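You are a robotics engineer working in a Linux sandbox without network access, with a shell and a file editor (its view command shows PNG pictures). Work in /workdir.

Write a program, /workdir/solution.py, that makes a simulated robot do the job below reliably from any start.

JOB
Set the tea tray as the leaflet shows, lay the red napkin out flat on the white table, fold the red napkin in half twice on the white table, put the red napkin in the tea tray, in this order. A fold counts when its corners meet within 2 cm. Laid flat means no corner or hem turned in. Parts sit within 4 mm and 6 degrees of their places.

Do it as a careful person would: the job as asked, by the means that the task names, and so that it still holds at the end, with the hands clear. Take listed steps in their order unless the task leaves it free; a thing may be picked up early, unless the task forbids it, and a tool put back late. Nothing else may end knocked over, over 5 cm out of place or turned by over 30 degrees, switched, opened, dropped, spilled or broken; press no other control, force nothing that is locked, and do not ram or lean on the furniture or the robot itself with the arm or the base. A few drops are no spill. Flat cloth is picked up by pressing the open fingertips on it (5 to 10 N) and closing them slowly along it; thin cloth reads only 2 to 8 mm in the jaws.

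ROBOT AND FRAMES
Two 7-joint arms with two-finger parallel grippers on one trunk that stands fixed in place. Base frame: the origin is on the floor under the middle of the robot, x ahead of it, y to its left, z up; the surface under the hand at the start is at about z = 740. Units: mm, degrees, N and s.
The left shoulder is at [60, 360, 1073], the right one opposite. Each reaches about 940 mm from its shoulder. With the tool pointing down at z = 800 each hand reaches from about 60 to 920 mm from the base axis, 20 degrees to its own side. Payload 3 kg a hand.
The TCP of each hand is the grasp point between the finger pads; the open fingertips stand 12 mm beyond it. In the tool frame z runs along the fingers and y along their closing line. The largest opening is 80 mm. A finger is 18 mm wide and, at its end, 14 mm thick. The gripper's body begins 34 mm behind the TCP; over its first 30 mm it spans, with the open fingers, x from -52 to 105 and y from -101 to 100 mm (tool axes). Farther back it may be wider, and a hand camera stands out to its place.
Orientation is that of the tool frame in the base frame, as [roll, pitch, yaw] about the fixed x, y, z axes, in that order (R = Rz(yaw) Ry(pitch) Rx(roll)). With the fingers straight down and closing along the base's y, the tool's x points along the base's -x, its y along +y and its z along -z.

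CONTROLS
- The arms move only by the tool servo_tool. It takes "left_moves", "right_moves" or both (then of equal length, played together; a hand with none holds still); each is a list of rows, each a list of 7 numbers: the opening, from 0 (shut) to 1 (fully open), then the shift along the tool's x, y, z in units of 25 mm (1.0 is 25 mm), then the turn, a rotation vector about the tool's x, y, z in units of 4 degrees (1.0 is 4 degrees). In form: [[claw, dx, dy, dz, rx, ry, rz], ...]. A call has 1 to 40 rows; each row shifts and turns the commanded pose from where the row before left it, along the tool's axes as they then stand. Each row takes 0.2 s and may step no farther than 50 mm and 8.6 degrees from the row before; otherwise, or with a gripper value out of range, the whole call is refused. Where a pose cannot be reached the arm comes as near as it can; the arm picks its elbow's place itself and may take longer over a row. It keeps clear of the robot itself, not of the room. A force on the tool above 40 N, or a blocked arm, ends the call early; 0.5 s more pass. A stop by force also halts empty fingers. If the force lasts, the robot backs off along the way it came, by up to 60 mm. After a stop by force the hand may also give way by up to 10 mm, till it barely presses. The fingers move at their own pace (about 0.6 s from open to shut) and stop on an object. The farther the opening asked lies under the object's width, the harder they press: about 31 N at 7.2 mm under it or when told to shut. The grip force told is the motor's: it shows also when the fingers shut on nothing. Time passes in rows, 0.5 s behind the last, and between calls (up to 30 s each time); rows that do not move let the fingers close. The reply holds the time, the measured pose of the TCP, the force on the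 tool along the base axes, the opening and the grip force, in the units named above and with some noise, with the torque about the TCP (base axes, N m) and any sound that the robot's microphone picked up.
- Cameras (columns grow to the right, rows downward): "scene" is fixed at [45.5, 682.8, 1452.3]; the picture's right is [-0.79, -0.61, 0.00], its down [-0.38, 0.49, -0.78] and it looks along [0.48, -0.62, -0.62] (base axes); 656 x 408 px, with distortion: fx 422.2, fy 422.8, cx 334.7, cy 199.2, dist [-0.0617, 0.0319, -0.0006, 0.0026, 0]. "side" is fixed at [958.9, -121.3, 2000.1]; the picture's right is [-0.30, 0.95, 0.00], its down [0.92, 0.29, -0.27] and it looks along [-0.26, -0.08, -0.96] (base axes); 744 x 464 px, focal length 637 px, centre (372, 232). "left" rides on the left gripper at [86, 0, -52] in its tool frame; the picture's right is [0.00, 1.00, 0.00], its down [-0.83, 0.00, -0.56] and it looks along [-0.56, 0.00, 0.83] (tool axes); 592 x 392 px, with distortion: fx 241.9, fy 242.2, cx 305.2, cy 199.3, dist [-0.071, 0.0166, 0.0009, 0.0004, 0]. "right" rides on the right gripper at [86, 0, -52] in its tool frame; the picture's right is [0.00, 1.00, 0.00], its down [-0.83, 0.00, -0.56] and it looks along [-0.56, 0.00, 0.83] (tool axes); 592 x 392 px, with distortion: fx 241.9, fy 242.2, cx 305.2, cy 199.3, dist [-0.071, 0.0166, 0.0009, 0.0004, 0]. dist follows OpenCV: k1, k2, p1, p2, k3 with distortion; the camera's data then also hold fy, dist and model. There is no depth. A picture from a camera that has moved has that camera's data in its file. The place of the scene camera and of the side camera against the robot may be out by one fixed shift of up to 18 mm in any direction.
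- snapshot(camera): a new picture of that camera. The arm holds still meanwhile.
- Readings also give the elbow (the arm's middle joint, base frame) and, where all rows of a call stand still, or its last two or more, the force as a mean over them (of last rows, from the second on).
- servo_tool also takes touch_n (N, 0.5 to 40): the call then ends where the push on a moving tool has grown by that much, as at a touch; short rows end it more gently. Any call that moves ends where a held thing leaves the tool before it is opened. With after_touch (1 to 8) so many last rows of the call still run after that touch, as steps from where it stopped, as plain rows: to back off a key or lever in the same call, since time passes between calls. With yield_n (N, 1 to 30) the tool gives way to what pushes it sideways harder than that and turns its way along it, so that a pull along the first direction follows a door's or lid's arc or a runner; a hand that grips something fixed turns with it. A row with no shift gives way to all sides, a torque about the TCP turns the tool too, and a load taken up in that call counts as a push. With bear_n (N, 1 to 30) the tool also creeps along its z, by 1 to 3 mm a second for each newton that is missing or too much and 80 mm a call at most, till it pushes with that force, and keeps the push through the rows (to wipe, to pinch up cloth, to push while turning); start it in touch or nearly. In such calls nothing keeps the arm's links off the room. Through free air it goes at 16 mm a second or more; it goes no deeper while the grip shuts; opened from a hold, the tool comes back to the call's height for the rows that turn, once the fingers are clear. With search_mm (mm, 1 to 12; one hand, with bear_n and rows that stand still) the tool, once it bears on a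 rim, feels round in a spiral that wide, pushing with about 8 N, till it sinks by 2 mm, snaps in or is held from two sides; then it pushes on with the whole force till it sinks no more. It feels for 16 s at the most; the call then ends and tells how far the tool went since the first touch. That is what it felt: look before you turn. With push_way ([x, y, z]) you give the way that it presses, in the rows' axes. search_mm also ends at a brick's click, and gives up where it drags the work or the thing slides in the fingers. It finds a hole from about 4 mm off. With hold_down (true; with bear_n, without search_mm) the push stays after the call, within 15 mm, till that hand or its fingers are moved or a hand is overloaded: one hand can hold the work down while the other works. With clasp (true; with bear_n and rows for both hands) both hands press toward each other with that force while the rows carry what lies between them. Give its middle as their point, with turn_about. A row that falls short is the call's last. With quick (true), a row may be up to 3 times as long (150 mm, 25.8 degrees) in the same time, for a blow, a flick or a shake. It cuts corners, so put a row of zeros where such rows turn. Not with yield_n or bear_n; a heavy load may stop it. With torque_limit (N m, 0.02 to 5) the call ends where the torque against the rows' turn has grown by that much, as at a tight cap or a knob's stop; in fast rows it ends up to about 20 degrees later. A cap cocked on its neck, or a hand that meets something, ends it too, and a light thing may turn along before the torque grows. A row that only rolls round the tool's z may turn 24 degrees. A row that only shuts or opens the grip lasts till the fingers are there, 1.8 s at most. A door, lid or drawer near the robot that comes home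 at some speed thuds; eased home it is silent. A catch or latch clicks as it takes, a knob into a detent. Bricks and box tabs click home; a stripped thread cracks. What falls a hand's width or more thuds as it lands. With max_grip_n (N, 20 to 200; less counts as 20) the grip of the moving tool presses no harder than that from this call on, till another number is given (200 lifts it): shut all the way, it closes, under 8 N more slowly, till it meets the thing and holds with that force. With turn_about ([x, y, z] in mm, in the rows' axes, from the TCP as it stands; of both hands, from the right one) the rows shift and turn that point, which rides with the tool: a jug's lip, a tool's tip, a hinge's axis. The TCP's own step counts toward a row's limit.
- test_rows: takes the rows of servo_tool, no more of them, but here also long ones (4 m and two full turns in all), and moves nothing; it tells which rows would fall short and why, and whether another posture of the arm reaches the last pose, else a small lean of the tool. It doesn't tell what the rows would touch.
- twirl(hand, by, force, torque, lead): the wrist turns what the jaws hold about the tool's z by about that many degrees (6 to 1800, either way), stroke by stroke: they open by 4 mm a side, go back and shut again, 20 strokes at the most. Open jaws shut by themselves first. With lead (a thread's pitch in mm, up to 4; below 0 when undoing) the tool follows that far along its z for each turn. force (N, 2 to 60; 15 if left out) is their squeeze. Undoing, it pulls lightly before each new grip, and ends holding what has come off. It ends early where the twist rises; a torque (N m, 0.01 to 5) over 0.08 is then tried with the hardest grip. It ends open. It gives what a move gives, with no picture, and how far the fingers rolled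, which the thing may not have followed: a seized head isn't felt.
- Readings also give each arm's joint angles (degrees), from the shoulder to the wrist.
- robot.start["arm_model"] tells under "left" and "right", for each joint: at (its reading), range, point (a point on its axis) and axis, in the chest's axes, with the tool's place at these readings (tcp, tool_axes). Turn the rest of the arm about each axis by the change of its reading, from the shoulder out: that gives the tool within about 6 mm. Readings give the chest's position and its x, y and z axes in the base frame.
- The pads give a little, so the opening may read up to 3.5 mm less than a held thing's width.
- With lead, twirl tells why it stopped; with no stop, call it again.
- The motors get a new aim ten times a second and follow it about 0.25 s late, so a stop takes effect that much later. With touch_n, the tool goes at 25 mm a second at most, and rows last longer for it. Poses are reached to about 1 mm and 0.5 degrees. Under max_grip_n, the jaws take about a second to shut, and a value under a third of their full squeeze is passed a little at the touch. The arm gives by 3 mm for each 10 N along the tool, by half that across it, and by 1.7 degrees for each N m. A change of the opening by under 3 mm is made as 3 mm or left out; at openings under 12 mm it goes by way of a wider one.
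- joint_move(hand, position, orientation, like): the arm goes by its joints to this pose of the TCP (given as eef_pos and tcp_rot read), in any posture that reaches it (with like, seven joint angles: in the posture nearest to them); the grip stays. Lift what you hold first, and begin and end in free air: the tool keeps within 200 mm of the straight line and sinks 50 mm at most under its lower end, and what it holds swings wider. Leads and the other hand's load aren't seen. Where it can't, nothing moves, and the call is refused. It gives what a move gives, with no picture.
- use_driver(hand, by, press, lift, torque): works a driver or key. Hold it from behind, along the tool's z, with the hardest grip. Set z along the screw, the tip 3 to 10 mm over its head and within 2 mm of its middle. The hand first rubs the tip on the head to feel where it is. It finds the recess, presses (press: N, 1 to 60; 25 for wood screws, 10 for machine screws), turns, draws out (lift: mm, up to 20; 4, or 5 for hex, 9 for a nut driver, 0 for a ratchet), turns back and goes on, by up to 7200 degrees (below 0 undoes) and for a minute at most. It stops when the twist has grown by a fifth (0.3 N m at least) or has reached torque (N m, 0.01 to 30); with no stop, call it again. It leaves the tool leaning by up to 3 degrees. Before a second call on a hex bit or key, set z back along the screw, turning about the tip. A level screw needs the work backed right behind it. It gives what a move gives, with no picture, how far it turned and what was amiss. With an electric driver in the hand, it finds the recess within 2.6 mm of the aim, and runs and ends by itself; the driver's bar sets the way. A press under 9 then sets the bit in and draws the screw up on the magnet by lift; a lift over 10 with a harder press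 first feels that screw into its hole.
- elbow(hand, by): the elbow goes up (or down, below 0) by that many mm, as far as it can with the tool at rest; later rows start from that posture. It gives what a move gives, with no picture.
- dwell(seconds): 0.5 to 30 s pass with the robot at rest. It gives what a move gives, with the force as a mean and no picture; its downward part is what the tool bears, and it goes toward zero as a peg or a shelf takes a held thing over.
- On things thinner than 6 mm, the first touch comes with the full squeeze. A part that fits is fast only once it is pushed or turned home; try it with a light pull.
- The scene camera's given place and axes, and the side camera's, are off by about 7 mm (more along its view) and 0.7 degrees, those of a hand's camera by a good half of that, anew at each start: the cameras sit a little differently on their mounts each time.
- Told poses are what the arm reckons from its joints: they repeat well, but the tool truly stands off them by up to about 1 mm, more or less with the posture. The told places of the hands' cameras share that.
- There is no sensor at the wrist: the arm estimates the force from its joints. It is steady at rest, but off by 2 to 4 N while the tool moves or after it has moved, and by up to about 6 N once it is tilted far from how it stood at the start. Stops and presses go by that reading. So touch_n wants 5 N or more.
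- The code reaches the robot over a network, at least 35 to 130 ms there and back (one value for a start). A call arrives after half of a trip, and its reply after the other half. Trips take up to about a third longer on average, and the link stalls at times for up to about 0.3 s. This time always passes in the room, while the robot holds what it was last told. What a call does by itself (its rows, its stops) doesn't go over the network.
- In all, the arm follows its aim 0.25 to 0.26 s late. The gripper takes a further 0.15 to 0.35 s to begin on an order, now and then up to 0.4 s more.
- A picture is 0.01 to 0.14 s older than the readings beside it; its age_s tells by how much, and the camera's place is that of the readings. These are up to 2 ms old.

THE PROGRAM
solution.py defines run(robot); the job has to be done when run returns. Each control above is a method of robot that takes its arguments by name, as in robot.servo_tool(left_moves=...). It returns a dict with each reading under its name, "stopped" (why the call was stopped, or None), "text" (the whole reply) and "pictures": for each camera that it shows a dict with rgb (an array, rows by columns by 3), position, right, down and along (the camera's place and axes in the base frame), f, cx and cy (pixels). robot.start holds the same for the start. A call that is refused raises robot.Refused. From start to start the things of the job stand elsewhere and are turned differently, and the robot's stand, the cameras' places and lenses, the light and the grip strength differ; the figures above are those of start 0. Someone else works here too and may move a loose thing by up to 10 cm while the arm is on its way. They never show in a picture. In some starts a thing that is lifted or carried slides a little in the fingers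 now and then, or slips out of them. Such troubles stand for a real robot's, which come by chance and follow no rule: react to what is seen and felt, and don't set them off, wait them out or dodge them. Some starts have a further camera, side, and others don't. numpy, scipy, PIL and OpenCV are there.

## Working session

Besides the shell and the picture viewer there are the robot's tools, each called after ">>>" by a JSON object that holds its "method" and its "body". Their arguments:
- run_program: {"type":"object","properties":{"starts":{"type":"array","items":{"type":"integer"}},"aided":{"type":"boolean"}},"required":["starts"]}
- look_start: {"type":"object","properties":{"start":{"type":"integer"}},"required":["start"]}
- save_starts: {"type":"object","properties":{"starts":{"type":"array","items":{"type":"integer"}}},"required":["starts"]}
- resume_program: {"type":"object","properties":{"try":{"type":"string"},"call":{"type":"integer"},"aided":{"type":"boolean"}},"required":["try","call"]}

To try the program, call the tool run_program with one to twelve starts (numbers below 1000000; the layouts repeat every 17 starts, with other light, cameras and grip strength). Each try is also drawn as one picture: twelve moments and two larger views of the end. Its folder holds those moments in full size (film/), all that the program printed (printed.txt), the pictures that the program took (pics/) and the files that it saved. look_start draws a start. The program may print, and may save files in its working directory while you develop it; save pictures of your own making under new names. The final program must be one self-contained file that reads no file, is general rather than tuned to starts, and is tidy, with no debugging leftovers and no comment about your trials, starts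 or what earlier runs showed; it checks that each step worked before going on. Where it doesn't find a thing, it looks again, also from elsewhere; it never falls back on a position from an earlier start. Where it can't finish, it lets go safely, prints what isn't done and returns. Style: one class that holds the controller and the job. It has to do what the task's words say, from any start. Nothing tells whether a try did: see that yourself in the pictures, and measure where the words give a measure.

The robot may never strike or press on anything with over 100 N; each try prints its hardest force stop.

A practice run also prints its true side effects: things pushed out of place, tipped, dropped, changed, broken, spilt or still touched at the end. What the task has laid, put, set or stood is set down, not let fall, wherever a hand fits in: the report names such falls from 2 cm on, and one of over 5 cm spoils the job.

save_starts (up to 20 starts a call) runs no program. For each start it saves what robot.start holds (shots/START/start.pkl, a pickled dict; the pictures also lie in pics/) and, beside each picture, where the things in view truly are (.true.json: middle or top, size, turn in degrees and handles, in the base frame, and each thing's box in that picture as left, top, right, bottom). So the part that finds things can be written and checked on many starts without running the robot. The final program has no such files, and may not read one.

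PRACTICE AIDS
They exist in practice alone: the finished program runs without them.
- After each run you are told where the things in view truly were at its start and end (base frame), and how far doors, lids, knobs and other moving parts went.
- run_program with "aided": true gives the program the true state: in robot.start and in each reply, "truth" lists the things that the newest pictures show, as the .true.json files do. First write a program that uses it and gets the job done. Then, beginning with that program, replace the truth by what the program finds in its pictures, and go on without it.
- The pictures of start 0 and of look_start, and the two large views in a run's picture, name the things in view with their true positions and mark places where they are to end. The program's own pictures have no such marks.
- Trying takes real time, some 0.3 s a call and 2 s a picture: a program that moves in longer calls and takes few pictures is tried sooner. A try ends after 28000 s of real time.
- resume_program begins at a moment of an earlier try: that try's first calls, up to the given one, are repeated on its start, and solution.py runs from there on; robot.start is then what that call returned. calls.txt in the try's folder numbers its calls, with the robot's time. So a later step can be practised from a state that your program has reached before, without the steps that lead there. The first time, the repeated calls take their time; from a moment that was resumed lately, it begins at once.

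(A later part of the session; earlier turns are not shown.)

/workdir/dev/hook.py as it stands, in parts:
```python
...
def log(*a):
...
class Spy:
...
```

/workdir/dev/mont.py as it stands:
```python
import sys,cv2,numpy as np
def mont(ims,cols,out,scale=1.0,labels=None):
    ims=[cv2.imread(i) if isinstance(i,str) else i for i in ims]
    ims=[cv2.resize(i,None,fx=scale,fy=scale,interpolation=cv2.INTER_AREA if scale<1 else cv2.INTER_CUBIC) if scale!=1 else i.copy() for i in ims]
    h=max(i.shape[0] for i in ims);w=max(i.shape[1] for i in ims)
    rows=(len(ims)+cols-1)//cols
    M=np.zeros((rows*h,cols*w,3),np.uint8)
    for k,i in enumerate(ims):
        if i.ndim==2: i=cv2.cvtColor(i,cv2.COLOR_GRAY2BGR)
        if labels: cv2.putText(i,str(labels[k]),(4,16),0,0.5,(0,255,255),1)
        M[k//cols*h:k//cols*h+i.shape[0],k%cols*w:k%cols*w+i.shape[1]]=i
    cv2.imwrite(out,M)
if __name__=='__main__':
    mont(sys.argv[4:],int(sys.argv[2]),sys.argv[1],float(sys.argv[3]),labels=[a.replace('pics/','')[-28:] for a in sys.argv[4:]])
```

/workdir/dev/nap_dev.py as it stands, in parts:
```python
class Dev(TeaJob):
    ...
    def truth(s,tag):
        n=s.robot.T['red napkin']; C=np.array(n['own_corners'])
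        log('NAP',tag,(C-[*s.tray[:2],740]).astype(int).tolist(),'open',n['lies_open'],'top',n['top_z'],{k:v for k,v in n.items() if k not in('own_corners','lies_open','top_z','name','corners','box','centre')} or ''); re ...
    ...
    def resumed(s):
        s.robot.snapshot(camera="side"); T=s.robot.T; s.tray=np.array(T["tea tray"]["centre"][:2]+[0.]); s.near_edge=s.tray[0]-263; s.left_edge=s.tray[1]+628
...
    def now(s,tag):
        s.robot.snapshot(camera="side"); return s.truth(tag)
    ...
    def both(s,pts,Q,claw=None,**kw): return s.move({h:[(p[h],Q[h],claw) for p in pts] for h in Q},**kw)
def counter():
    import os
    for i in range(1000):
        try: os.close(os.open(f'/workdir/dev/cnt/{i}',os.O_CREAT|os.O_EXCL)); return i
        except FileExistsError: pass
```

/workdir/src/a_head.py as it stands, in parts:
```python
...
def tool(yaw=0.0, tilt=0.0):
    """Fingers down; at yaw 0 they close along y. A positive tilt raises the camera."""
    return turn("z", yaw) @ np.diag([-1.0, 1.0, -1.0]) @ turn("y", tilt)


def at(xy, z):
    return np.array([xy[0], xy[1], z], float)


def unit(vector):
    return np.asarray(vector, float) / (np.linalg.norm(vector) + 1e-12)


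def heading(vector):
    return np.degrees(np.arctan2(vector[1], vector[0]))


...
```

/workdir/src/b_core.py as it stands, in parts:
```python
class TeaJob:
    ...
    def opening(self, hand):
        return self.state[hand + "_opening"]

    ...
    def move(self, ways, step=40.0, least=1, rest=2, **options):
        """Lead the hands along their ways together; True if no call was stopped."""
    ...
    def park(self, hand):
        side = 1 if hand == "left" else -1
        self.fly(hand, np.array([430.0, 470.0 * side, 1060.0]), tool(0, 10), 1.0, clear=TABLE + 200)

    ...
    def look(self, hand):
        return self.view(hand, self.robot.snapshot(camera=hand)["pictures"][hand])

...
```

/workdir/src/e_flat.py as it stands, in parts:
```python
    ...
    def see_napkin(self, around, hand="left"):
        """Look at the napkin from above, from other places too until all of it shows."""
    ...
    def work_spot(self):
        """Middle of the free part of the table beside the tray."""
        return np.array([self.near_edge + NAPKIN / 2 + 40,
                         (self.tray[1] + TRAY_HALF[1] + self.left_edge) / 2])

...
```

View /workdir/v/a.png

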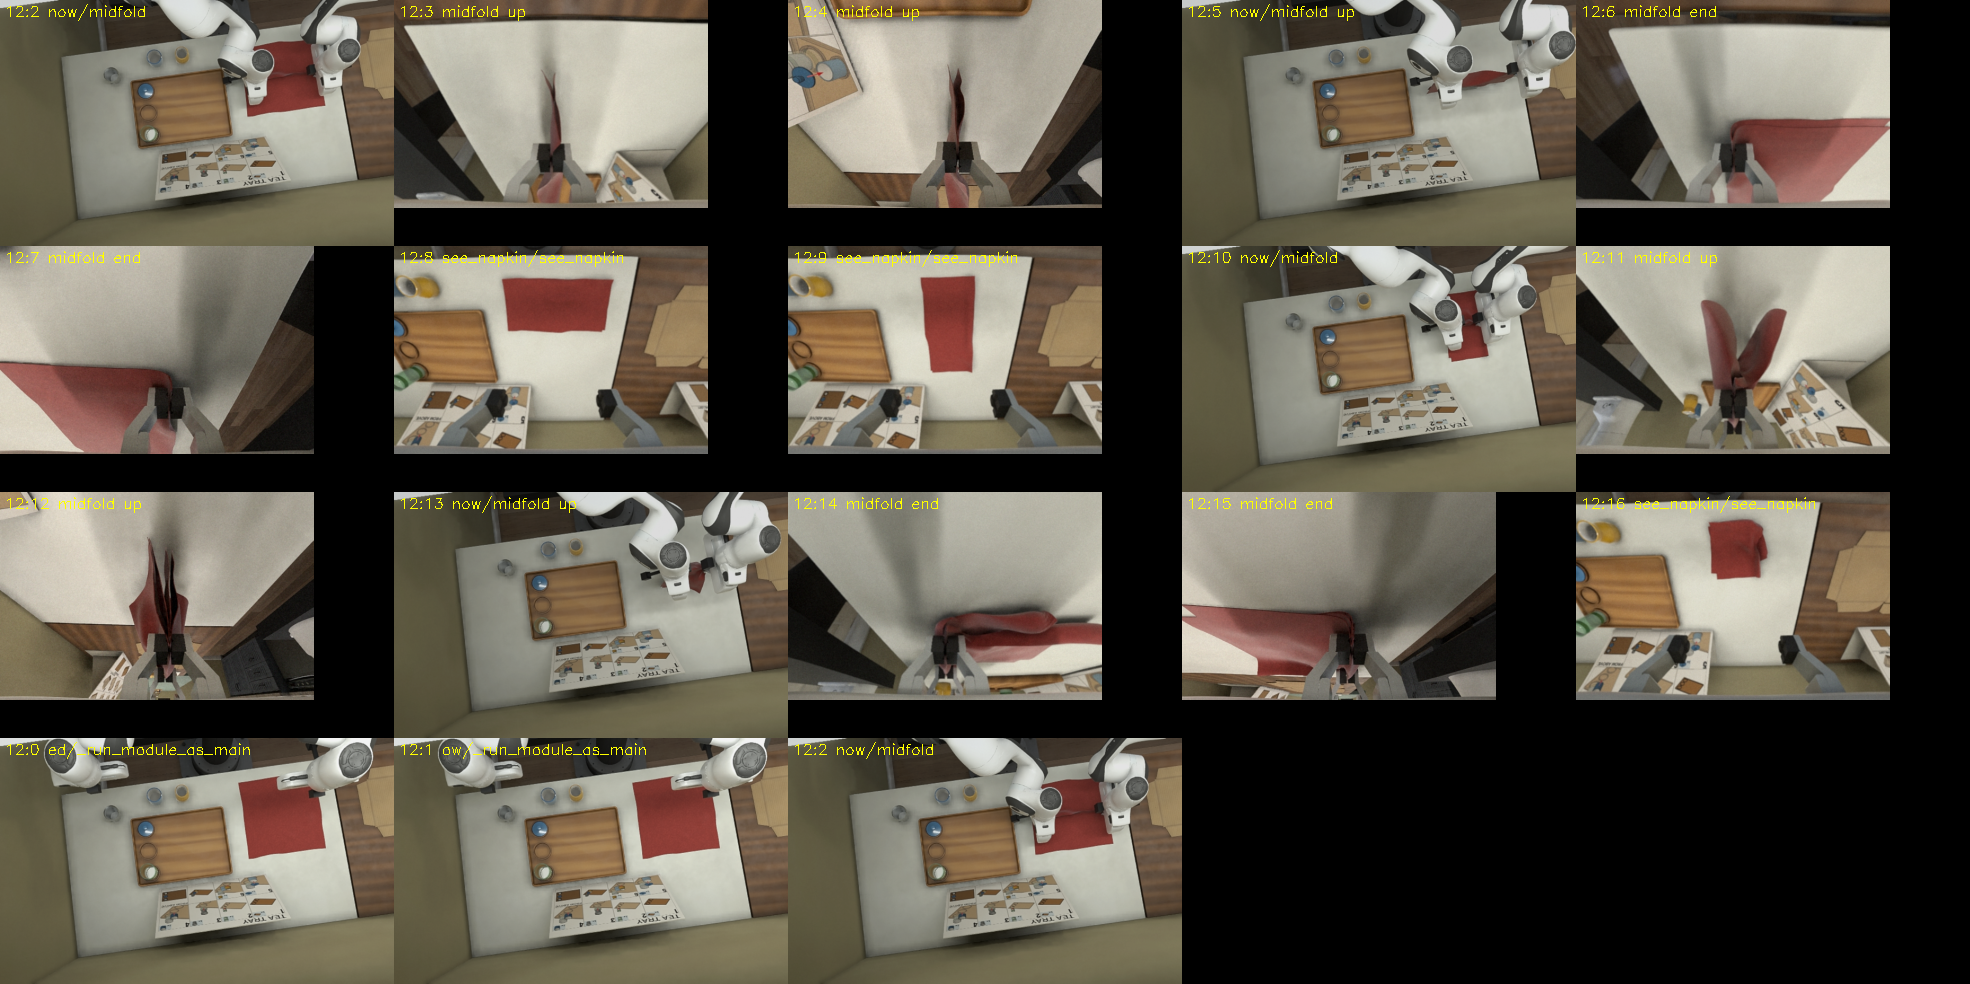

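```bash
cd /workdir; grep -B2 "NAP turned" runs/011_start12/log.txt | grep snap; sed -n '1,3p;66,74p' runs/011_start12/calls.txt
cat > dev/e11.py <<'E'
class X(Dev):
    def midfold(s,g,Q,u,w,N,rows,apart=0,top=165):
        v=np.array([-u[1],u[0]]); sg={'left':1,'right':-1}
        s.both([{h:at(g[h],900) for h in g}],Q,w/80); s.both([{h:at(g[h],780) for h in g}],Q); s.both([{h:at(g[h],758) for h in g}],Q,rest=0)
        s.move({h:[(None,None,None),(None,None,0)] for h in g},least=[6,rows],rest=3,bear_n=N)
        o=[s.opening(h) for h in g]
        P=lambda d,z:{h:at(g[h]+u*d+v*sg[h]*apart/2,753+z) for h in g}
        s.both([P(0,60),P(40,top)],Q,step=20); s.robot.tag=' up'; [s.look(h) for h in g]; s.now('up'); o+=[s.opening(h) for h in g]
        s.both([P(20,140),P(-30,100),P(-110,25),P(-135,8)],Q,step=15); s.robot.tag=' end'; [s.look(h) for h in g]; s.robot.tag=''
        log('HOLD',o+[s.opening(h) for h in g])
        s.move({h:[(None,None,.4),(None,None,None),(P(-135,70)[h],None,None)] for h in g},least=[1,2,4],rest=0)
def run(robot):
    s=X(Spy(robot)); s.resumed(); k=counter()
    V=[(10,20,56,10,0),(35,20,56,10,0),(22,20,72,12,6),(75,None,64,10,0),(105,None,64,10,0)][k]; log('VAR',k,V)
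    loop,side,w,N,apart=V; C=s.now('turned')
    a,b=(C[0]+C[3])/2,(C[1]+C[2])/2; u=unit(b-a); v=np.array([-u[1],u[0]]); yaw=heading(u); m=(a+b)/2
    if side: s.midfold({'left':m+v*(153-loop),'right':m+v*side},{'left':tool(yaw-90,-15),'right':tool(yaw+90,-15)},u,w,N,6,apart); s.park('right')
    else: s.midfold({'left':m+v*(153-loop)},{'left':tool(yaw-90)},u,w,N,6)
    n=s.see_napkin(s.work_spot()); C=s.truth('fold2'); log('ERR2',C-C.mean(0),np.linalg.norm(C[:,None]-C,axis=2).max())
E
rm -rf dev/cnt; mkdir dev/cnt; cat src/a_head.py src/b_core.py src/e_flat.py dev/hook.py dev/nap_dev.py dev/e11.py > solution.py
```

```text
  #24 snap left 9 see_napkin/see_napkin
1 2.8 s servo_tool
2 5.1 s servo_tool
3 7.8 s servo_tool
66 133.7 s servo_tool
67 139.8 s servo_tool
68 141.0 s servo_tool
69 144.6 s servo_tool
70 144.6 s snapshot
71 148.8 s servo_tool
72 150.6 s servo_tool
73 151.3 s servo_tool
74 155.9 s servo_tool
```

```bash
cd /workdir; ls; ls src dev; cat src/a_head.py src/b_core.py src/e_flat.py
```

```text
dev
pics
runs
shots
solution.py
src
start0
v
dev:
all.py
base.py
calib.py
cam.py
cnt
col.py
e1.py
e10.py
e11.py
e2.py
e3.py
e4.py
e5.py
e6.py
e7.py
e8.py
e9.py
g.sh
hook.py
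mont.py
nap_dev.py
pk.py
prof.py
ring.py
tr.py
vw.py

src:
a_head.py
b_core.py
e_flat.py
"""Sets the tea tray, lays the napkin flat, folds it twice and puts it in the tray."""
import cv2
import numpy as np
from scipy.ndimage import gaussian_filter1d, map_coordinates
from scipy.optimize import least_squares
from scipy.spatial.transform import Rotation

HANDS = ("left", "right")
SHOULDER = {"left": np.array([60.0, 360.0]), "right": np.array([60.0, -360.0])}
TABLE = 740.0
TOUCH = TABLE + 12.5            # height of the TCP when the fingertips touch the table
TRAY_HALF = np.array([135.0, 185.0])
NAPKIN = 310.0


def turn(axis, degrees):
    """Rotation matrix about a base axis (by name) or about a vector."""
    vector = np.eye(3)["xyz".index(axis)] if isinstance(axis, str) else unit(axis)
    return Rotation.from_rotvec(vector * np.radians(degrees)).as_matrix()


def tool(yaw=0.0, tilt=0.0):
    """Fingers down; at yaw 0 they close along y. A positive tilt raises the camera."""
    return turn("z", yaw) @ np.diag([-1.0, 1.0, -1.0]) @ turn("y", tilt)


def at(xy, z):
    return np.array([xy[0], xy[1], z], float)


def unit(vector):
    return np.asarray(vector, float) / (np.linalg.norm(vector) + 1e-12)


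def heading(vector):
    return np.degrees(np.arctan2(vector[1], vector[0]))


def axes(degrees):
    """The x and y axes, as rows, of a frame turned in the table's plane."""
    return turn("z", degrees)[:2, :2].T


def wrap(degrees, period, middle=0.0):
    return (degrees - middle + period / 2) % period - period / 2 + middle


class TeaJob:
    """The controller (motion and cameras) and the job that is built on it."""

    def __init__(self, robot):
        self.robot = robot
        self.state = robot.start
        self.claw = {hand: 1.0 for hand in HANDS}
        self.mount = {hand: np.zeros(6) for hand in HANDS}
        self.white = {}
        self.tray = None
        self.near_edge = None
        self.left_edge = None

    # ---------------------------------------------------------------- motion

    def position(self, hand):
        return np.array(self.state[hand + "_eef_pos"], float)

    def orientation(self, hand):
        return Rotation.from_euler("xyz", self.state[hand + "_tcp_rot"], degrees=True).as_matrix()

    def opening(self, hand):
        return self.state[hand + "_opening"]

    def legs(self, hand, way):
        """Pairs of (position, orientation, claw) along a way; None keeps a value."""
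        before = (self.position(hand), self.orientation(hand), self.claw[hand])
        for point in way:
            after = tuple(old if new is None else new for old, new in zip(before, point))
            yield before, after
            before = after

    def rows(self, hand, way, counts):
        rows = []
        for ((p0, r0, c0), (p1, r1, c1)), count in zip(self.legs(hand, way), counts):
            spin = Rotation.from_matrix(r0.T @ r1).as_rotvec() / count
            for i in range(count):
                frame = r0 @ Rotation.from_rotvec(spin * i).as_matrix()
                rows.append([float(np.clip(c0 + (c1 - c0) * (i + 1) / count, 0, 1)),
                             *(frame.T @ (p1 - p0) / count / 25).tolist(),
                             *(np.degrees(spin) / 4).tolist()])
        return rows

    def move(self, ways, step=40.0, least=1, rest=2, **options):
        """Lead the hands along their ways together; True if no call was stopped."""
        counts = np.max([[max(np.linalg.norm(b[0] - a[0]) / step,
                              np.degrees(Rotation.from_matrix(a[1].T @ b[1]).magnitude()) / 8)
                          for a, b in self.legs(hand, way)] for hand, way in ways.items()], axis=0)
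        counts = np.maximum(np.ceil(counts), least).astype(int)
        rows = {hand: self.rows(hand, way, counts) for hand, way in ways.items()}
        for own in rows.values():
            own += [[own[-1][0]] + [0.0] * 6] * rest
        for first in range(0, counts.sum() + rest, 40):
            part = {hand: own[first:first + 40] for hand, own in rows.items()}
            self.state = self.robot.servo_tool(
                **{hand + "_moves": own for hand, own in part.items()}, **options)
            self.claw.update({hand: own[-1][0] for hand, own in part.items()})
            if self.state["stopped"]:
                return False
        return True

    def go(self, hand, *way, **options):
        return self.move({hand: way}, **options)

    def fly(self, hand, position, orientation, claw=None, clear=TABLE + 90, step=45.0):
        """Go up to a clear height, across and down; True if the hand got there."""
        here = self.position(hand)
        top = max(clear, min(here[2], position[2]))
        way = [(at(here, top), None, None)] if here[2] < top - 5 else []
        way.append((at(position, max(top, position[2])), orientation, claw))
        if position[2] < top:
            way.append((position, None, None))
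        self.go(hand, *way, step=step)
        return np.linalg.norm(self.position(hand) - position) < 8

    def park(self, hand):
        side = 1 if hand == "left" else -1
        self.fly(hand, np.array([430.0, 470.0 * side, 1060.0]), tool(0, 10), 1.0, clear=TABLE + 200)

    # --------------------------------------------------------------- cameras

    def look(self, hand):
        return self.view(hand, self.robot.snapshot(camera=hand)["pictures"][hand])

    def view(self, hand, picture):
        """A picture of a hand's camera, scaled so that the table is white, with its geometry."""
        u, _, vt = np.linalg.svd(np.array([picture[k] for k in ("right", "down", "along")], float))
        view = {"hand": hand, "place": np.array(picture["position"], float), "axes": u @ vt,
                "focal": np.array([picture["f"], picture.get("fy", picture["f"])]),
                "centre": np.array([picture["cx"], picture["cy"]]),
                "dist": np.array(picture.get("dist", [0.0] * 5), float),
                "rgb": np.asarray(picture["rgb"], np.float32)}
        if hand not in self.white:
            pixels = self.plan(view, view["rgb"], (250, 950, -750, 550), TABLE, 8.0, 255)
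            pixels = pixels[np.isfinite(pixels[..., 0])]
            level = pixels.min(axis=1)
            self.white[hand] = np.median(pixels[level >= np.percentile(level, 85)], axis=0)
        view["rgb"] = view["rgb"] / self.white[hand]
        logs = np.log(cv2.GaussianBlur(view["rgb"], (0, 0), 0.8) + 0.02)
        view["warm"] = logs[..., 0] - logs[..., 1]
        view["yellow"] = logs[..., 1] - logs[..., 2]
        return view

    def camera(self, view, mount=None):
        """Place and axes of a view's camera with the correction of its mount."""
        mount = self.mount[view["hand"]] if mount is None else mount
        return (view["place"] + mount[:3] @ view["axes"],
                Rotation.from_rotvec(np.radians(mount[3:])).as_matrix() @ view["axes"])

    def project(self, view, points, mount=None):
        place, frame = self.camera(view, mount)
        local = (points - place) @ frame.T
        depth = np.maximum(local[..., 2], 1e-3)
        x, y = local[..., 0] / depth, local[..., 1] / depth
        k1, k2, p1, p2 = view["dist"][:4]
        r2 = np.minimum(x * x + y * y, 4.0)
        gain = 1 + k1 * r2 + k2 * r2 * r2
        bent = np.stack([x * gain + 2 * p1 * x * y + p2 * (r2 + 2 * x * x),
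                         y * gain + 2 * p2 * x * y + p1 * (r2 + 2 * y * y)], axis=-1)
        return bent * view["focal"] + view["centre"]

    def plan(self, view, image, box, z, grain, last_row=None):
        """An image laid out on the plane at height z: rows along x, columns along y."""
        x, y = np.meshgrid(np.arange(box[0], box[1], grain), np.arange(box[2], box[3], grain),
                           indexing="ij")
        uv = self.project(view, np.stack([x, y, np.full_like(x, z)], axis=-1)).astype(np.float32)
        return cv2.remap(np.asarray(image[:last_row], np.float32), uv[..., 0], uv[..., 1],
                         cv2.INTER_LINEAR, borderValue=(np.nan,) * 3)

    # ----------------------------------------------------- seeing the napkin

    def red_outline(self, view, around, z=TABLE + 1, reach=420.0):
        """Outline of the largest red patch on the plane at z, and whether all of it shows."""
        box = (around[0] - reach, around[0] + reach, around[1] - reach, around[1] + reach)
        score = self.plan(view, view["warm"] - 0.8 * view["yellow"], box, z, 1.5, 255)
        red = cv2.morphologyEx((score > 0.27).astype(np.uint8), cv2.MORPH_OPEN, np.ones((3, 3)))
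        patches = cv2.findContours(red, cv2.RETR_EXTERNAL, cv2.CHAIN_APPROX_NONE)[0]
        patch = max(patches, key=cv2.contourArea, default=None)
        if patch is None or cv2.contourArea(patch) < 800:
            return None, False
        cells = patch[:, 0, ::-1]
        unseen = cv2.dilate(np.isnan(score).astype(np.uint8), np.ones((5, 5)), borderValue=1)
        return cells * 1.5 + [box[0], box[2]], not unseen[cells[:, 0], cells[:, 1]].any()

    def shape(self, outline):
        """The rectangle that hugs an outline best, and how far the outline falls back from it."""
        def gaps(yaw):
            local = outline @ axes(yaw).T
            return np.minimum(local - local.min(axis=0), local.max(axis=0) - local).min(axis=1)

        yaw = max(np.arange(-45, 45, 0.5), key=lambda a: np.exp(-gaps(a) / 5).sum())
        local = outline @ axes(yaw).T
        low, high = local.min(axis=0), local.max(axis=0)
        box = np.array([low, [low[0], high[1]], high, [high[0], low[1]]]) @ axes(yaw)
        outward = np.array([[-1, -1], [-1, 1], [1, 1], [1, -1]])
        return {"outline": outline, "yaw": yaw, "centre": box.mean(axis=0), "size": high - low,
                "gaps": gaps(yaw), "area": cv2.contourArea(outline.astype(np.float32)),
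                "corners": outline[np.argmax(local @ outward.T, axis=0)]}

    def see_napkin(self, around, hand="left"):
        """Look at the napkin from above, from other places too until all of it shows."""
        for attempt in range(5):
            self.fly(hand, at(around - [25, 0], TABLE + 335 + 25 * attempt), tool(0, 10), 1.0)
            outline, whole = self.red_outline(self.look(hand), around)
            if whole:
                return self.shape(outline)
            if outline is None:
                around = around + [(-120, 0), (120, -200), (0, 400), (0, -200), (0, 0)][attempt]
            else:
                around = (outline.min(axis=0) + outline.max(axis=0)) / 2
        raise RuntimeError("the napkin cannot be found")

    # ------------------------------------------------------- laying it flat

    def work_spot(self):
        """Middle of the free part of the table beside the tray."""
        return np.array([self.near_edge + NAPKIN / 2 + 40,
                         (self.tray[1] + TRAY_HALF[1] + self.left_edge) / 2])

    def slide(self, start, goal, spin, yaw=0.0, claw=1.0, hand="left"):
        """Rest the open fingertips on the napkin and slide it over the table."""
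        self.fly(hand, at(start, TOUCH + 20), tool(yaw), claw)
        self.go(hand, (at(start, TOUCH + 4), None, None), rest=0)
        count = int(max(3, np.linalg.norm(goal - start) / 12, abs(spin) / 4))
        self.go(hand, (None, None, None), (at(goal, self.position(hand)[2]), tool(yaw + spin), None),
                least=[5, count], rest=1, bear_n=5)
        self.go(hand, (at(self.position(hand), TOUCH + 50), None, None), rest=0)

    def turned_in(self, napkin, round_number):
        """The place on the outline where the cloth is turned in most and the way out, or None."""
        outline, gaps = napkin["outline"], gaussian_filter1d(napkin["gaps"], 6, mode="wrap")
        lack = NAPKIN - napkin["size"]
        if gaps.max() > max(20, lack.max() / 2):
            i = int(gaps.argmax())
            along = unit(outline[(i + 20) % len(outline)] - outline[i - 20])
            out = np.array([along[1], -along[0]])
            return outline[i], out * np.sign(out @ (outline[i] - napkin["centre"]))
        if lack.max() < 20:
            return None
        k = int(lack.argmax())
        out = axes(napkin["yaw"])[k] * (1 if round_number // 3 % 2 else -1)
        aside = np.array([out[1], -out[0]]) * (round_number % 3 - 1) * 100
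        aim = napkin["centre"] + out * napkin["size"][k] / 2 + aside
        return outline[np.linalg.norm(outline - aim, axis=1).argmin()], out

    def brush(self, spot, out):
        """Roll a fold outward with the fingertips just above the table."""
        far = np.linalg.norm(spot - SHOULDER["left"]) > 740
        yaw = wrap(heading(out), 180, -20)
        pose = tool(yaw, -12 * np.sign(axes(yaw)[0] @ (spot - SHOULDER["left"])) if far else 0)
        height = TOUCH + (5.5 if far else 4.0)
        start, end = spot - out * self.BACK, spot + out * self.ON
        self.fly("left", at(start, height + 25), pose, self.WIDE)
        self.go("left", (at(start, height), None, None), (at(end, height), None, None),
                (at(end + out * 8, height + 40), None, None), step=12, rest=0)

    def lay_flat(self, napkin):
        """Brush out whatever is turned in until the napkin is a full square on the work spot."""
        home = self.work_spot()
        for round_number in range(40):
            fold = self.turned_in(napkin, round_number)
            goal = home - (fold[1] * 20 if fold else 0)
            off = np.linalg.norm(napkin["centre"] - goal)
            if off > (45 if fold else 15) or abs(napkin["yaw"]) > (12 if fold else 4):
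                self.slide(napkin["centre"], goal, -napkin["yaw"])
            elif fold:
                self.brush(*fold)
            else:
                return napkin
            napkin = self.see_napkin(home)
        raise RuntimeError("the napkin does not lie flat")
```

```bash
cd /workdir; cat dev/hook.py dev/nap_dev.py dev/e10.py dev/e11.py dev/g.sh dev/pk.py; cat dev/cnt
```

```text
import pickle, time
LOG=open('log.txt','w')
def log(*a):
    LOG.write(' '.join(str(np.round(x,1).tolist()) if isinstance(x,(np.ndarray,np.floating)) else str(x) for x in a)+'\n'); LOG.flush()
GLASS={(531,30):0,(505,-33):1,(459,-109):2,(481,-27):3,(372,-89):4,(466,-47):5,(416,10):6,(322,116):7,(434,-35):8,(511,-114):9,(419,82):10,(480,73):11,(501,-24):12,(483,23):13,(481,67):14,(387,93):15,(406,2):16}
class Spy:
    def __init__(s,r): s.r=r; s.start=r.start; s.Refused=r.Refused; s.T={}; s.pics=[]; s.last=r.start; s.note(r.start); s.n=0; s.tag=''
    def note(s,r):
        for x in r.get('truth') or []: s.T[x['name']+('_top' if 'top' in x else '')]=x
    def __getattr__(s,k):
        def call(**kw):
            r=getattr(s.r,k)(**kw); s.n+=1
            import sys; f=sys._getframe(1); chain=[]
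            while f and len(chain)<5: chain.append(f.f_code.co_name); f=f.f_back
            chain=[c for c in chain if c not in('move','go','look','fly','run','<module>','_run_code')]
            if k=='snapshot':
                s.note(r); s.pics.append((kw['camera'],'/'.join(chain)+s.tag,r,{a:b for a,b in s.last.items() if a!='pictures'}))
                with open('log.pks','ab') as o: pickle.dump(s.pics[-1],o)
                log(f'  #{s.n} snap',kw['camera'],len(s.pics)-1,'/'.join(chain))
            elif k=='servo_tool':
                s.last=r
                for h in('left','right'):
                    if h+'_moves' in kw: log(f"  #{s.n} [{r['clock']:.0f}] {'/'.join(chain[:2])} {h} n={len(kw[h+'_moves'])} {r[h+'_eef_pos']} {r[h+'_tcp_rot']} F {r[h+'_contact_force']} open {r[h+'_opening']}",'STOP '+r['stopped'][:110] if r['stopped'] else '')
                ex=[l[:200] for l in r['text'].split('\n') if not l.startswith(('left','right','clock','chest','head','stop'))]
                if ex: log('     TEXT',ex)
            return r
        return call
class Dev(TeaJob):
    BACK,ON,WIDE=45,20,.4
    def truth(s,tag):
        n=s.robot.T['red napkin']; C=np.array(n['own_corners'])
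        log('NAP',tag,(C-[*s.tray[:2],740]).astype(int).tolist(),'open',n['lies_open'],'top',n['top_z'],{k:v for k,v in n.items() if k not in('own_corners','lies_open','top_z','name','corners','box','centre')} or ''); return C[:,:2]
    def see_napkin(s,around,hand='left'):
        n=super().see_napkin(around,hand); s.truth(f"c{np.round(n['centre']-s.tray[:2])} yaw {n['yaw']} size {n['size'].round()} gap {n['gaps'].max():.0f} area {n['area']/310**2:.2f}"); return n
    def resumed(s):
        s.robot.snapshot(camera="side"); T=s.robot.T; s.tray=np.array(T["tea tray"]["centre"][:2]+[0.]); s.near_edge=s.tray[0]-263; s.left_edge=s.tray[1]+628
        s.claw={h:min(1,s.opening(h)/80) for h in HANDS}
    def now(s,tag):
        s.robot.snapshot(camera="side"); return s.truth(tag)
    def setup(s):
        T=s.robot.T; s.tray=np.array(T['tea tray']['centre'][:2]+[0.]); s.near_edge=s.tray[0]-263; s.left_edge=s.tray[1]+628
        g=np.array(T['tea glass']['centre']); s.L=GLASS.get((int(g[0]),int(g[1])))
        if s.L is None: return
        s.park('left'); t=s.tray[:2]+[86.5,-129]
        s.fly('right',at(g,880),tool(),1,clear=900); s.go('right',(at(g,808),None,None),(None,None,0),rest=1)
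        s.fly('right',at(t,822),tool(),0,clear=900); s.go('right',(at(t,815.5),None,None),(None,None,1),step=4)
        g=np.array(T['sugar pot lid']['centre']); t=s.tray[:2]+[-86.5,-129]
        s.fly('right',at(g,830),tool(90),.55,clear=900); s.go('right',(at(g,767),None,None),(None,None,0),rest=1)
        s.fly('right',at(t,782),tool(90),0,clear=900); s.go('right',(at(t,774.5),None,None),(None,None,.55),step=4)
        s.park('right')
    def both(s,pts,Q,claw=None,**kw): return s.move({h:[(p[h],Q[h],claw) for p in pts] for h in Q},**kw)
def counter():
    import os
    for i in range(1000):
        try: os.close(os.open(f'/workdir/dev/cnt/{i}',os.O_CREAT|os.O_EXCL)); return i
        except FileExistsError: pass
class X(Dev):
    def midfold(s,g,Q,w,N,rows):
        v=unit(g['left']-g['right']); u=np.array([v[1],-v[0]])
        s.both([{h:at(g[h],900) for h in g}],Q,w/80); s.both([{h:at(g[h],780) for h in g}],Q); s.both([{h:at(g[h],758) for h in g}],Q,rest=0)
        s.move({h:[(None,None,None),(None,None,0)] for h in g},least=[6,rows],rest=3,bear_n=N)
        log('PINCH',[s.opening(h) for h in g],[s.position(h)[2] for h in g]); s.now('pinched')
        P=lambda d,z:{h:at(g[h]+u*d,753+z) for h in g}
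        s.both([P(0,60),P(40,165)],Q,step=20); s.robot.tag=' up'; [s.look(h) for h in g]; s.now('up')
        s.both([P(20,140),P(-30,100),P(-110,25),P(-135,8)],Q,step=15); s.robot.tag=' end'; [s.look(h) for h in g]; s.truth('end'); s.robot.tag=''
        log('HOLD',[s.opening(h) for h in g])
        s.move({h:[(None,None,.4),(None,None,None),(P(-135,70)[h],None,None)] for h in g},least=[1,2,4],rest=0)
def run(robot):
    s=X(Spy(robot)); s.resumed(); k=counter()
    w,N,rows,side=[(56,10,6,20),(44,14,6,20),(70,7,6,20)][k%3]; log('VAR',k,w,N,rows,side)
    C=s.now('flat'); v=unit(C[2]-C[3]+C[1]-C[0]); yaw=heading(v)-90
    s.midfold({'left':(C[1]+C[2])/2-v*20,'right':(C[0]+C[3])/2+v*20},{'left':tool(yaw-90),'right':tool(yaw+90)},40,7,4)
    s.park('right'); n=s.see_napkin(s.work_spot()); C=s.truth('fold1'); log('ERR1',C[3]-C[0],C[2]-C[1])
    s.slide(n['centre'],s.work_spot(),-90-n['yaw'],yaw=0,claw=.8); n=s.see_napkin(s.work_spot()); C=s.truth('turned')
    a,b=(C[0]+C[3])/2,(C[1]+C[2])/2; u=unit(b-a); v=np.array([-u[1],u[0]]); yaw=heading(u); m=(a+b)/2
    s.midfold({'left':m+v*(n['size'][1]-22),'right':m+v*side},{'left':tool(yaw-90,-15),'right':tool(yaw+90,-15)},w,N,rows)
    s.park('right'); n=s.see_napkin(s.work_spot()); C=s.truth('fold2'); log('ERR2',C-C.mean(0),np.linalg.norm(C[:,None]-C,axis=2).max())
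class X(Dev):
    def midfold(s,g,Q,u,w,N,rows,apart=0,top=165):
        v=np.array([-u[1],u[0]]); sg={'left':1,'right':-1}
        s.both([{h:at(g[h],900) for h in g}],Q,w/80); s.both([{h:at(g[h],780) for h in g}],Q); s.both([{h:at(g[h],758) for h in g}],Q,rest=0)
        s.move({h:[(None,None,None),(None,None,0)] for h in g},least=[6,rows],rest=3,bear_n=N)
        o=[s.opening(h) for h in g]
        P=lambda d,z:{h:at(g[h]+u*d+v*sg[h]*apart/2,753+z) for h in g}
        s.both([P(0,60),P(40,top)],Q,step=20); s.robot.tag=' up'; [s.look(h) for h in g]; s.now('up'); o+=[s.opening(h) for h in g]
        s.both([P(20,140),P(-30,100),P(-110,25),P(-135,8)],Q,step=15); s.robot.tag=' end'; [s.look(h) for h in g]; s.robot.tag=''
        log('HOLD',o+[s.opening(h) for h in g])
        s.move({h:[(None,None,.4),(None,None,None),(P(-135,70)[h],None,None)] for h in g},least=[1,2,4],rest=0)
def run(robot):
    s=X(Spy(robot)); s.resumed(); k=counter()
    V=[(10,20,56,10,0),(35,20,56,10,0),(22,20,72,12,6),(75,None,64,10,0),(105,None,64,10,0)][k]; log('VAR',k,V)
    loop,side,w,N,apart=V; C=s.now('turned')
    a,b=(C[0]+C[3])/2,(C[1]+C[2])/2; u=unit(b-a); v=np.array([-u[1],u[0]]); yaw=heading(u); m=(a+b)/2
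    if side: s.midfold({'left':m+v*(153-loop),'right':m+v*side},{'left':tool(yaw-90,-15),'right':tool(yaw+90,-15)},u,w,N,6,apart); s.park('right')
    else: s.midfold({'left':m+v*(153-loop)},{'left':tool(yaw-90)},u,w,N,6)
    n=s.see_napkin(s.work_spot()); C=s.truth('fold2'); log('ERR2',C-C.mean(0),np.linalg.norm(C[:,None]-C,axis=2).max())
#!/bin/bash
# g.sh run pattern-from  starts...
r=$1; from=$2; shift; shift
for s in "$@"; do echo == $s; sed -n "/$from/,\$p" /workdir/runs/$(printf %03d $r)_start$s/log.txt | grep -E "^[A-Z]|STOP" | sed 's/, /,/g; s/\.0\b//g' | cut -c1-150; done
import sys,pickle,glob,cv2,numpy as np
sys.path.insert(0,'/workdir/dev')
from mont import mont
def load(a):
    r,s=a.split('_'); f=open(glob.glob(f'/workdir/runs/{int(r):03d}_*start{s}*/log.pks')[0],'rb'); L=[]
    while 1:
        try: L.append(pickle.load(f))
        except EOFError: return L
if __name__=='__main__':
    # pk.py run_start[,..] cols scale  sel(cam or tag substring or index list) [crop x0,x1,y0,y1]
    ims=[];lab=[]
    for a in sys.argv[1].split(','):
        L=load(a); sel=sys.argv[4]
        if sel[0].isdigit() or sel[0]=='-': ids=[i%len(L) for p in sel.split(',') for i in (range(*map(int,p.split(':'))) if ':' in p else [int(p)])]
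        else: ids=[i for i,x in enumerate(L) if sel in x[0]+' '+x[1]]
        for i in ids:
            c,t,r,l=L[i]; im=r['pictures'][c]['rgb'][:,:,::-1].copy()
            if len(sys.argv)>5: x0,x1,y0,y1=map(int,sys.argv[5].split(',')); im=im[y0:y1,x0:x1].copy()
            im=np.clip(im*(220/np.percentile(im,99)),0,255).astype(np.uint8)
            ims.append(im); lab.append(f'{a.split("_")[1]}:{i} {t[-22:]}')
    mont(ims,int(sys.argv[2]),'/workdir/v/a.png',float(sys.argv[3]),lab); print(len(ims))cat: dev/cnt: Is a directory
```

>>> {"method": "resume_program", "body": {"try": "011_start12", "call": 70, "aided": true}}

```text
start 12: the program ran to its end; ended at 179 s after 17 calls; force stops 0; side effects: none; picture: runs/012_start12/film.png
truly, at the start (base frame, mm): tea glass middle [501.0, -24.0, 784.0], turned 87.0 degrees; tea infuser middle [470.0, -502.0, 776.0], turned -30.0 degrees; sugar pot middle [420.0, -335.0, 768.0], turned 45.0 degrees; sugar pot lid middle [414.0, -101.0, 756.0], turned 109.0 degrees; milk jug middle [423.0, -228.0, 774.0], turned 96.0 degrees; red napkin middle [651.0, 157.0, 744.0], its own corners [[678.0, 115.0, 741.0], [816.0, 285.0, 741.0], [609.0, 139.0, 741.0], [481.0, 39.0, 741.0]], 70% lying open; white table top [675.0, -167.0, 740.0], turned 90.0 degrees; tea tray top [625.0, -212.0, 747.0], turned -90.0 degrees; tea tray middle [625.0, -260.0, 750.0], turned -90.0 degrees; leaflet middle [874.0, -157.0, 873.0], turned -90.0 degrees
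truly, at the end (base frame, mm): tea glass middle [711.0, -389.0, 791.0], turned 87.0 degrees; tea infuser middle [470.0, -502.0, 776.0], turned -30.0 degrees; sugar pot middle [420.0, -335.0, 768.0], turned 45.0 degrees; sugar pot lid middle [539.0, -388.0, 763.0], turned 106.0 degrees; milk jug middle [423.0, -228.0, 774.0], turned 96.0 degrees; red napkin middle [473.0, 153.0, 749.0], its own corners [[504.0, 106.0, 741.0], [550.0, 71.0, 741.0], [568.0, 93.0, 741.0], [534.0, 113.0, 741.0]], 25% lying open; white table top [675.0, -167.0, 740.0], turned 90.0 degrees; tea tray top [625.0, -212.0, 747.0], turned -90.0 degrees; tea tray middle [625.0, -260.0, 750.0], turned -90.0 degrees
truly, parts that move: pizza box lid flap turns from 90 (shut) to 0 (open) degrees: 0 at the start, 0 to 0 on the way, 0 at the end; pizza box lid turns from 90 (shut) to 0 (open) degrees: 0 at the start, 0 to 0 on the way, 0 at the end; pizza box right lid wing turns from 90 (shut) to 0 (open) degrees: 0 at the start, 0 to 0 on the way, 0 at the end; pizza box left lid wing turns from 90 (shut) to 0 (open) degrees: 0 at the start, 0 to 0 on the way, 0 at the end
```

>>> {"method": "resume_program", "body": {"try": "011_start12", "call": 70, "aided": true}}

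```text
start 12: the program ran to its end; ended at 179 s after 17 calls; force stops 0; side effects: none; picture: runs/013_start12/film.png
truly, at the start (base frame, mm): tea glass middle [501.0, -24.0, 784.0], turned 87.0 degrees; tea infuser middle [470.0, -502.0, 776.0], turned -30.0 degrees; sugar pot middle [420.0, -335.0, 768.0], turned 45.0 degrees; sugar pot lid middle [414.0, -101.0, 756.0], turned 109.0 degrees; milk jug middle [423.0, -228.0, 774.0], turned 96.0 degrees; red napkin middle [651.0, 157.0, 744.0], its own corners [[678.0, 115.0, 741.0], [816.0, 285.0, 741.0], [609.0, 139.0, 741.0], [481.0, 39.0, 741.0]], 70% lying open; white table top [675.0, -167.0, 740.0], turned 90.0 degrees; tea tray top [625.0, -212.0, 747.0], turned -90.0 degrees; tea tray middle [625.0, -260.0, 750.0], turned -90.0 degrees; leaflet middle [874.0, -157.0, 873.0], turned -90.0 degrees
truly, at the end (base frame, mm): tea glass middle [711.0, -389.0, 791.0], turned 87.0 degrees; tea infuser middle [470.0, -502.0, 776.0], turned -30.0 degrees; sugar pot middle [420.0, -335.0, 768.0], turned 45.0 degrees; sugar pot lid middle [539.0, -388.0, 763.0], turned 106.0 degrees; milk jug middle [423.0, -228.0, 774.0], turned 96.0 degrees; red napkin middle [476.0, 152.0, 749.0], its own corners [[540.0, 98.0, 741.0], [555.0, 79.0, 741.0], [569.0, 89.0, 741.0], [562.0, 116.0, 741.0]], 25% lying open; white table top [675.0, -167.0, 740.0], turned 90.0 degrees; tea tray top [625.0, -212.0, 747.0], turned -90.0 degrees; tea tray middle [625.0, -260.0, 750.0], turned -90.0 degrees
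truly, parts that move: pizza box lid flap turns from 90 (shut) to 0 (open) degrees: 0 at the start, 0 to 0 on the way, 0 at the end; pizza box lid turns from 90 (shut) to 0 (open) degrees: 0 at the start, 0 to 0 on the way, 0 at the end; pizza box right lid wing turns from 90 (shut) to 0 (open) degrees: 0 at the start, 0 to 0 on the way, 0 at the end; pizza box left lid wing turns from 90 (shut) to 0 (open) degrees: 0 at the start, 0 to 0 on the way, 0 at the end
```

>>> {"method": "resume_program", "body": {"try": "011_start12", "call": 70, "aided": true}}

```text
start 12: the program ran to its end; ended at 182 s after 17 calls; force stops 0; side effects: none; picture: runs/014_start12/film.png
truly, at the start (base frame, mm): tea glass middle [501.0, -24.0, 784.0], turned 87.0 degrees; tea infuser middle [470.0, -502.0, 776.0], turned -30.0 degrees; sugar pot middle [420.0, -335.0, 768.0], turned 45.0 degrees; sugar pot lid middle [414.0, -101.0, 756.0], turned 109.0 degrees; milk jug middle [423.0, -228.0, 774.0], turned 96.0 degrees; red napkin middle [651.0, 157.0, 744.0], its own corners [[678.0, 115.0, 741.0], [816.0, 285.0, 741.0], [609.0, 139.0, 741.0], [481.0, 39.0, 741.0]], 70% lying open; white table top [675.0, -167.0, 740.0], turned 90.0 degrees; tea tray top [625.0, -212.0, 747.0], turned -90.0 degrees; tea tray middle [625.0, -260.0, 750.0], turned -90.0 degrees; leaflet middle [874.0, -157.0, 873.0], turned -90.0 degrees
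truly, at the end (base frame, mm): tea glass middle [711.0, -389.0, 791.0], turned 87.0 degrees; tea infuser middle [470.0, -502.0, 776.0], turned -30.0 degrees; sugar pot middle [420.0, -335.0, 768.0], turned 45.0 degrees; sugar pot lid middle [539.0, -388.0, 763.0], turned 106.0 degrees; milk jug middle [423.0, -228.0, 774.0], turned 96.0 degrees; red napkin middle [475.0, 148.0, 744.0], its own corners [[539.0, 64.0, 741.0], [553.0, 74.0, 741.0], [580.0, 107.0, 741.0], [537.0, 73.0, 742.0]], 29% lying open; white table top [675.0, -167.0, 740.0], turned 90.0 degrees; tea tray top [625.0, -212.0, 747.0], turned -90.0 degrees; tea tray middle [625.0, -260.0, 750.0], turned -90.0 degrees
truly, parts that move: pizza box lid flap turns from 90 (shut) to 0 (open) degrees: 0 at the start, 0 to 0 on the way, 0 at the end; pizza box lid turns from 90 (shut) to 0 (open) degrees: 0 at the start, 0 to 0 on the way, 0 at the end; pizza box right lid wing turns from 90 (shut) to 0 (open) degrees: 0 at the start, 0 to 0 on the way, 0 at the end; pizza box left lid wing turns from 90 (shut) to 0 (open) degrees: 0 at the start, 0 to 0 on the way, 0 at the end
```

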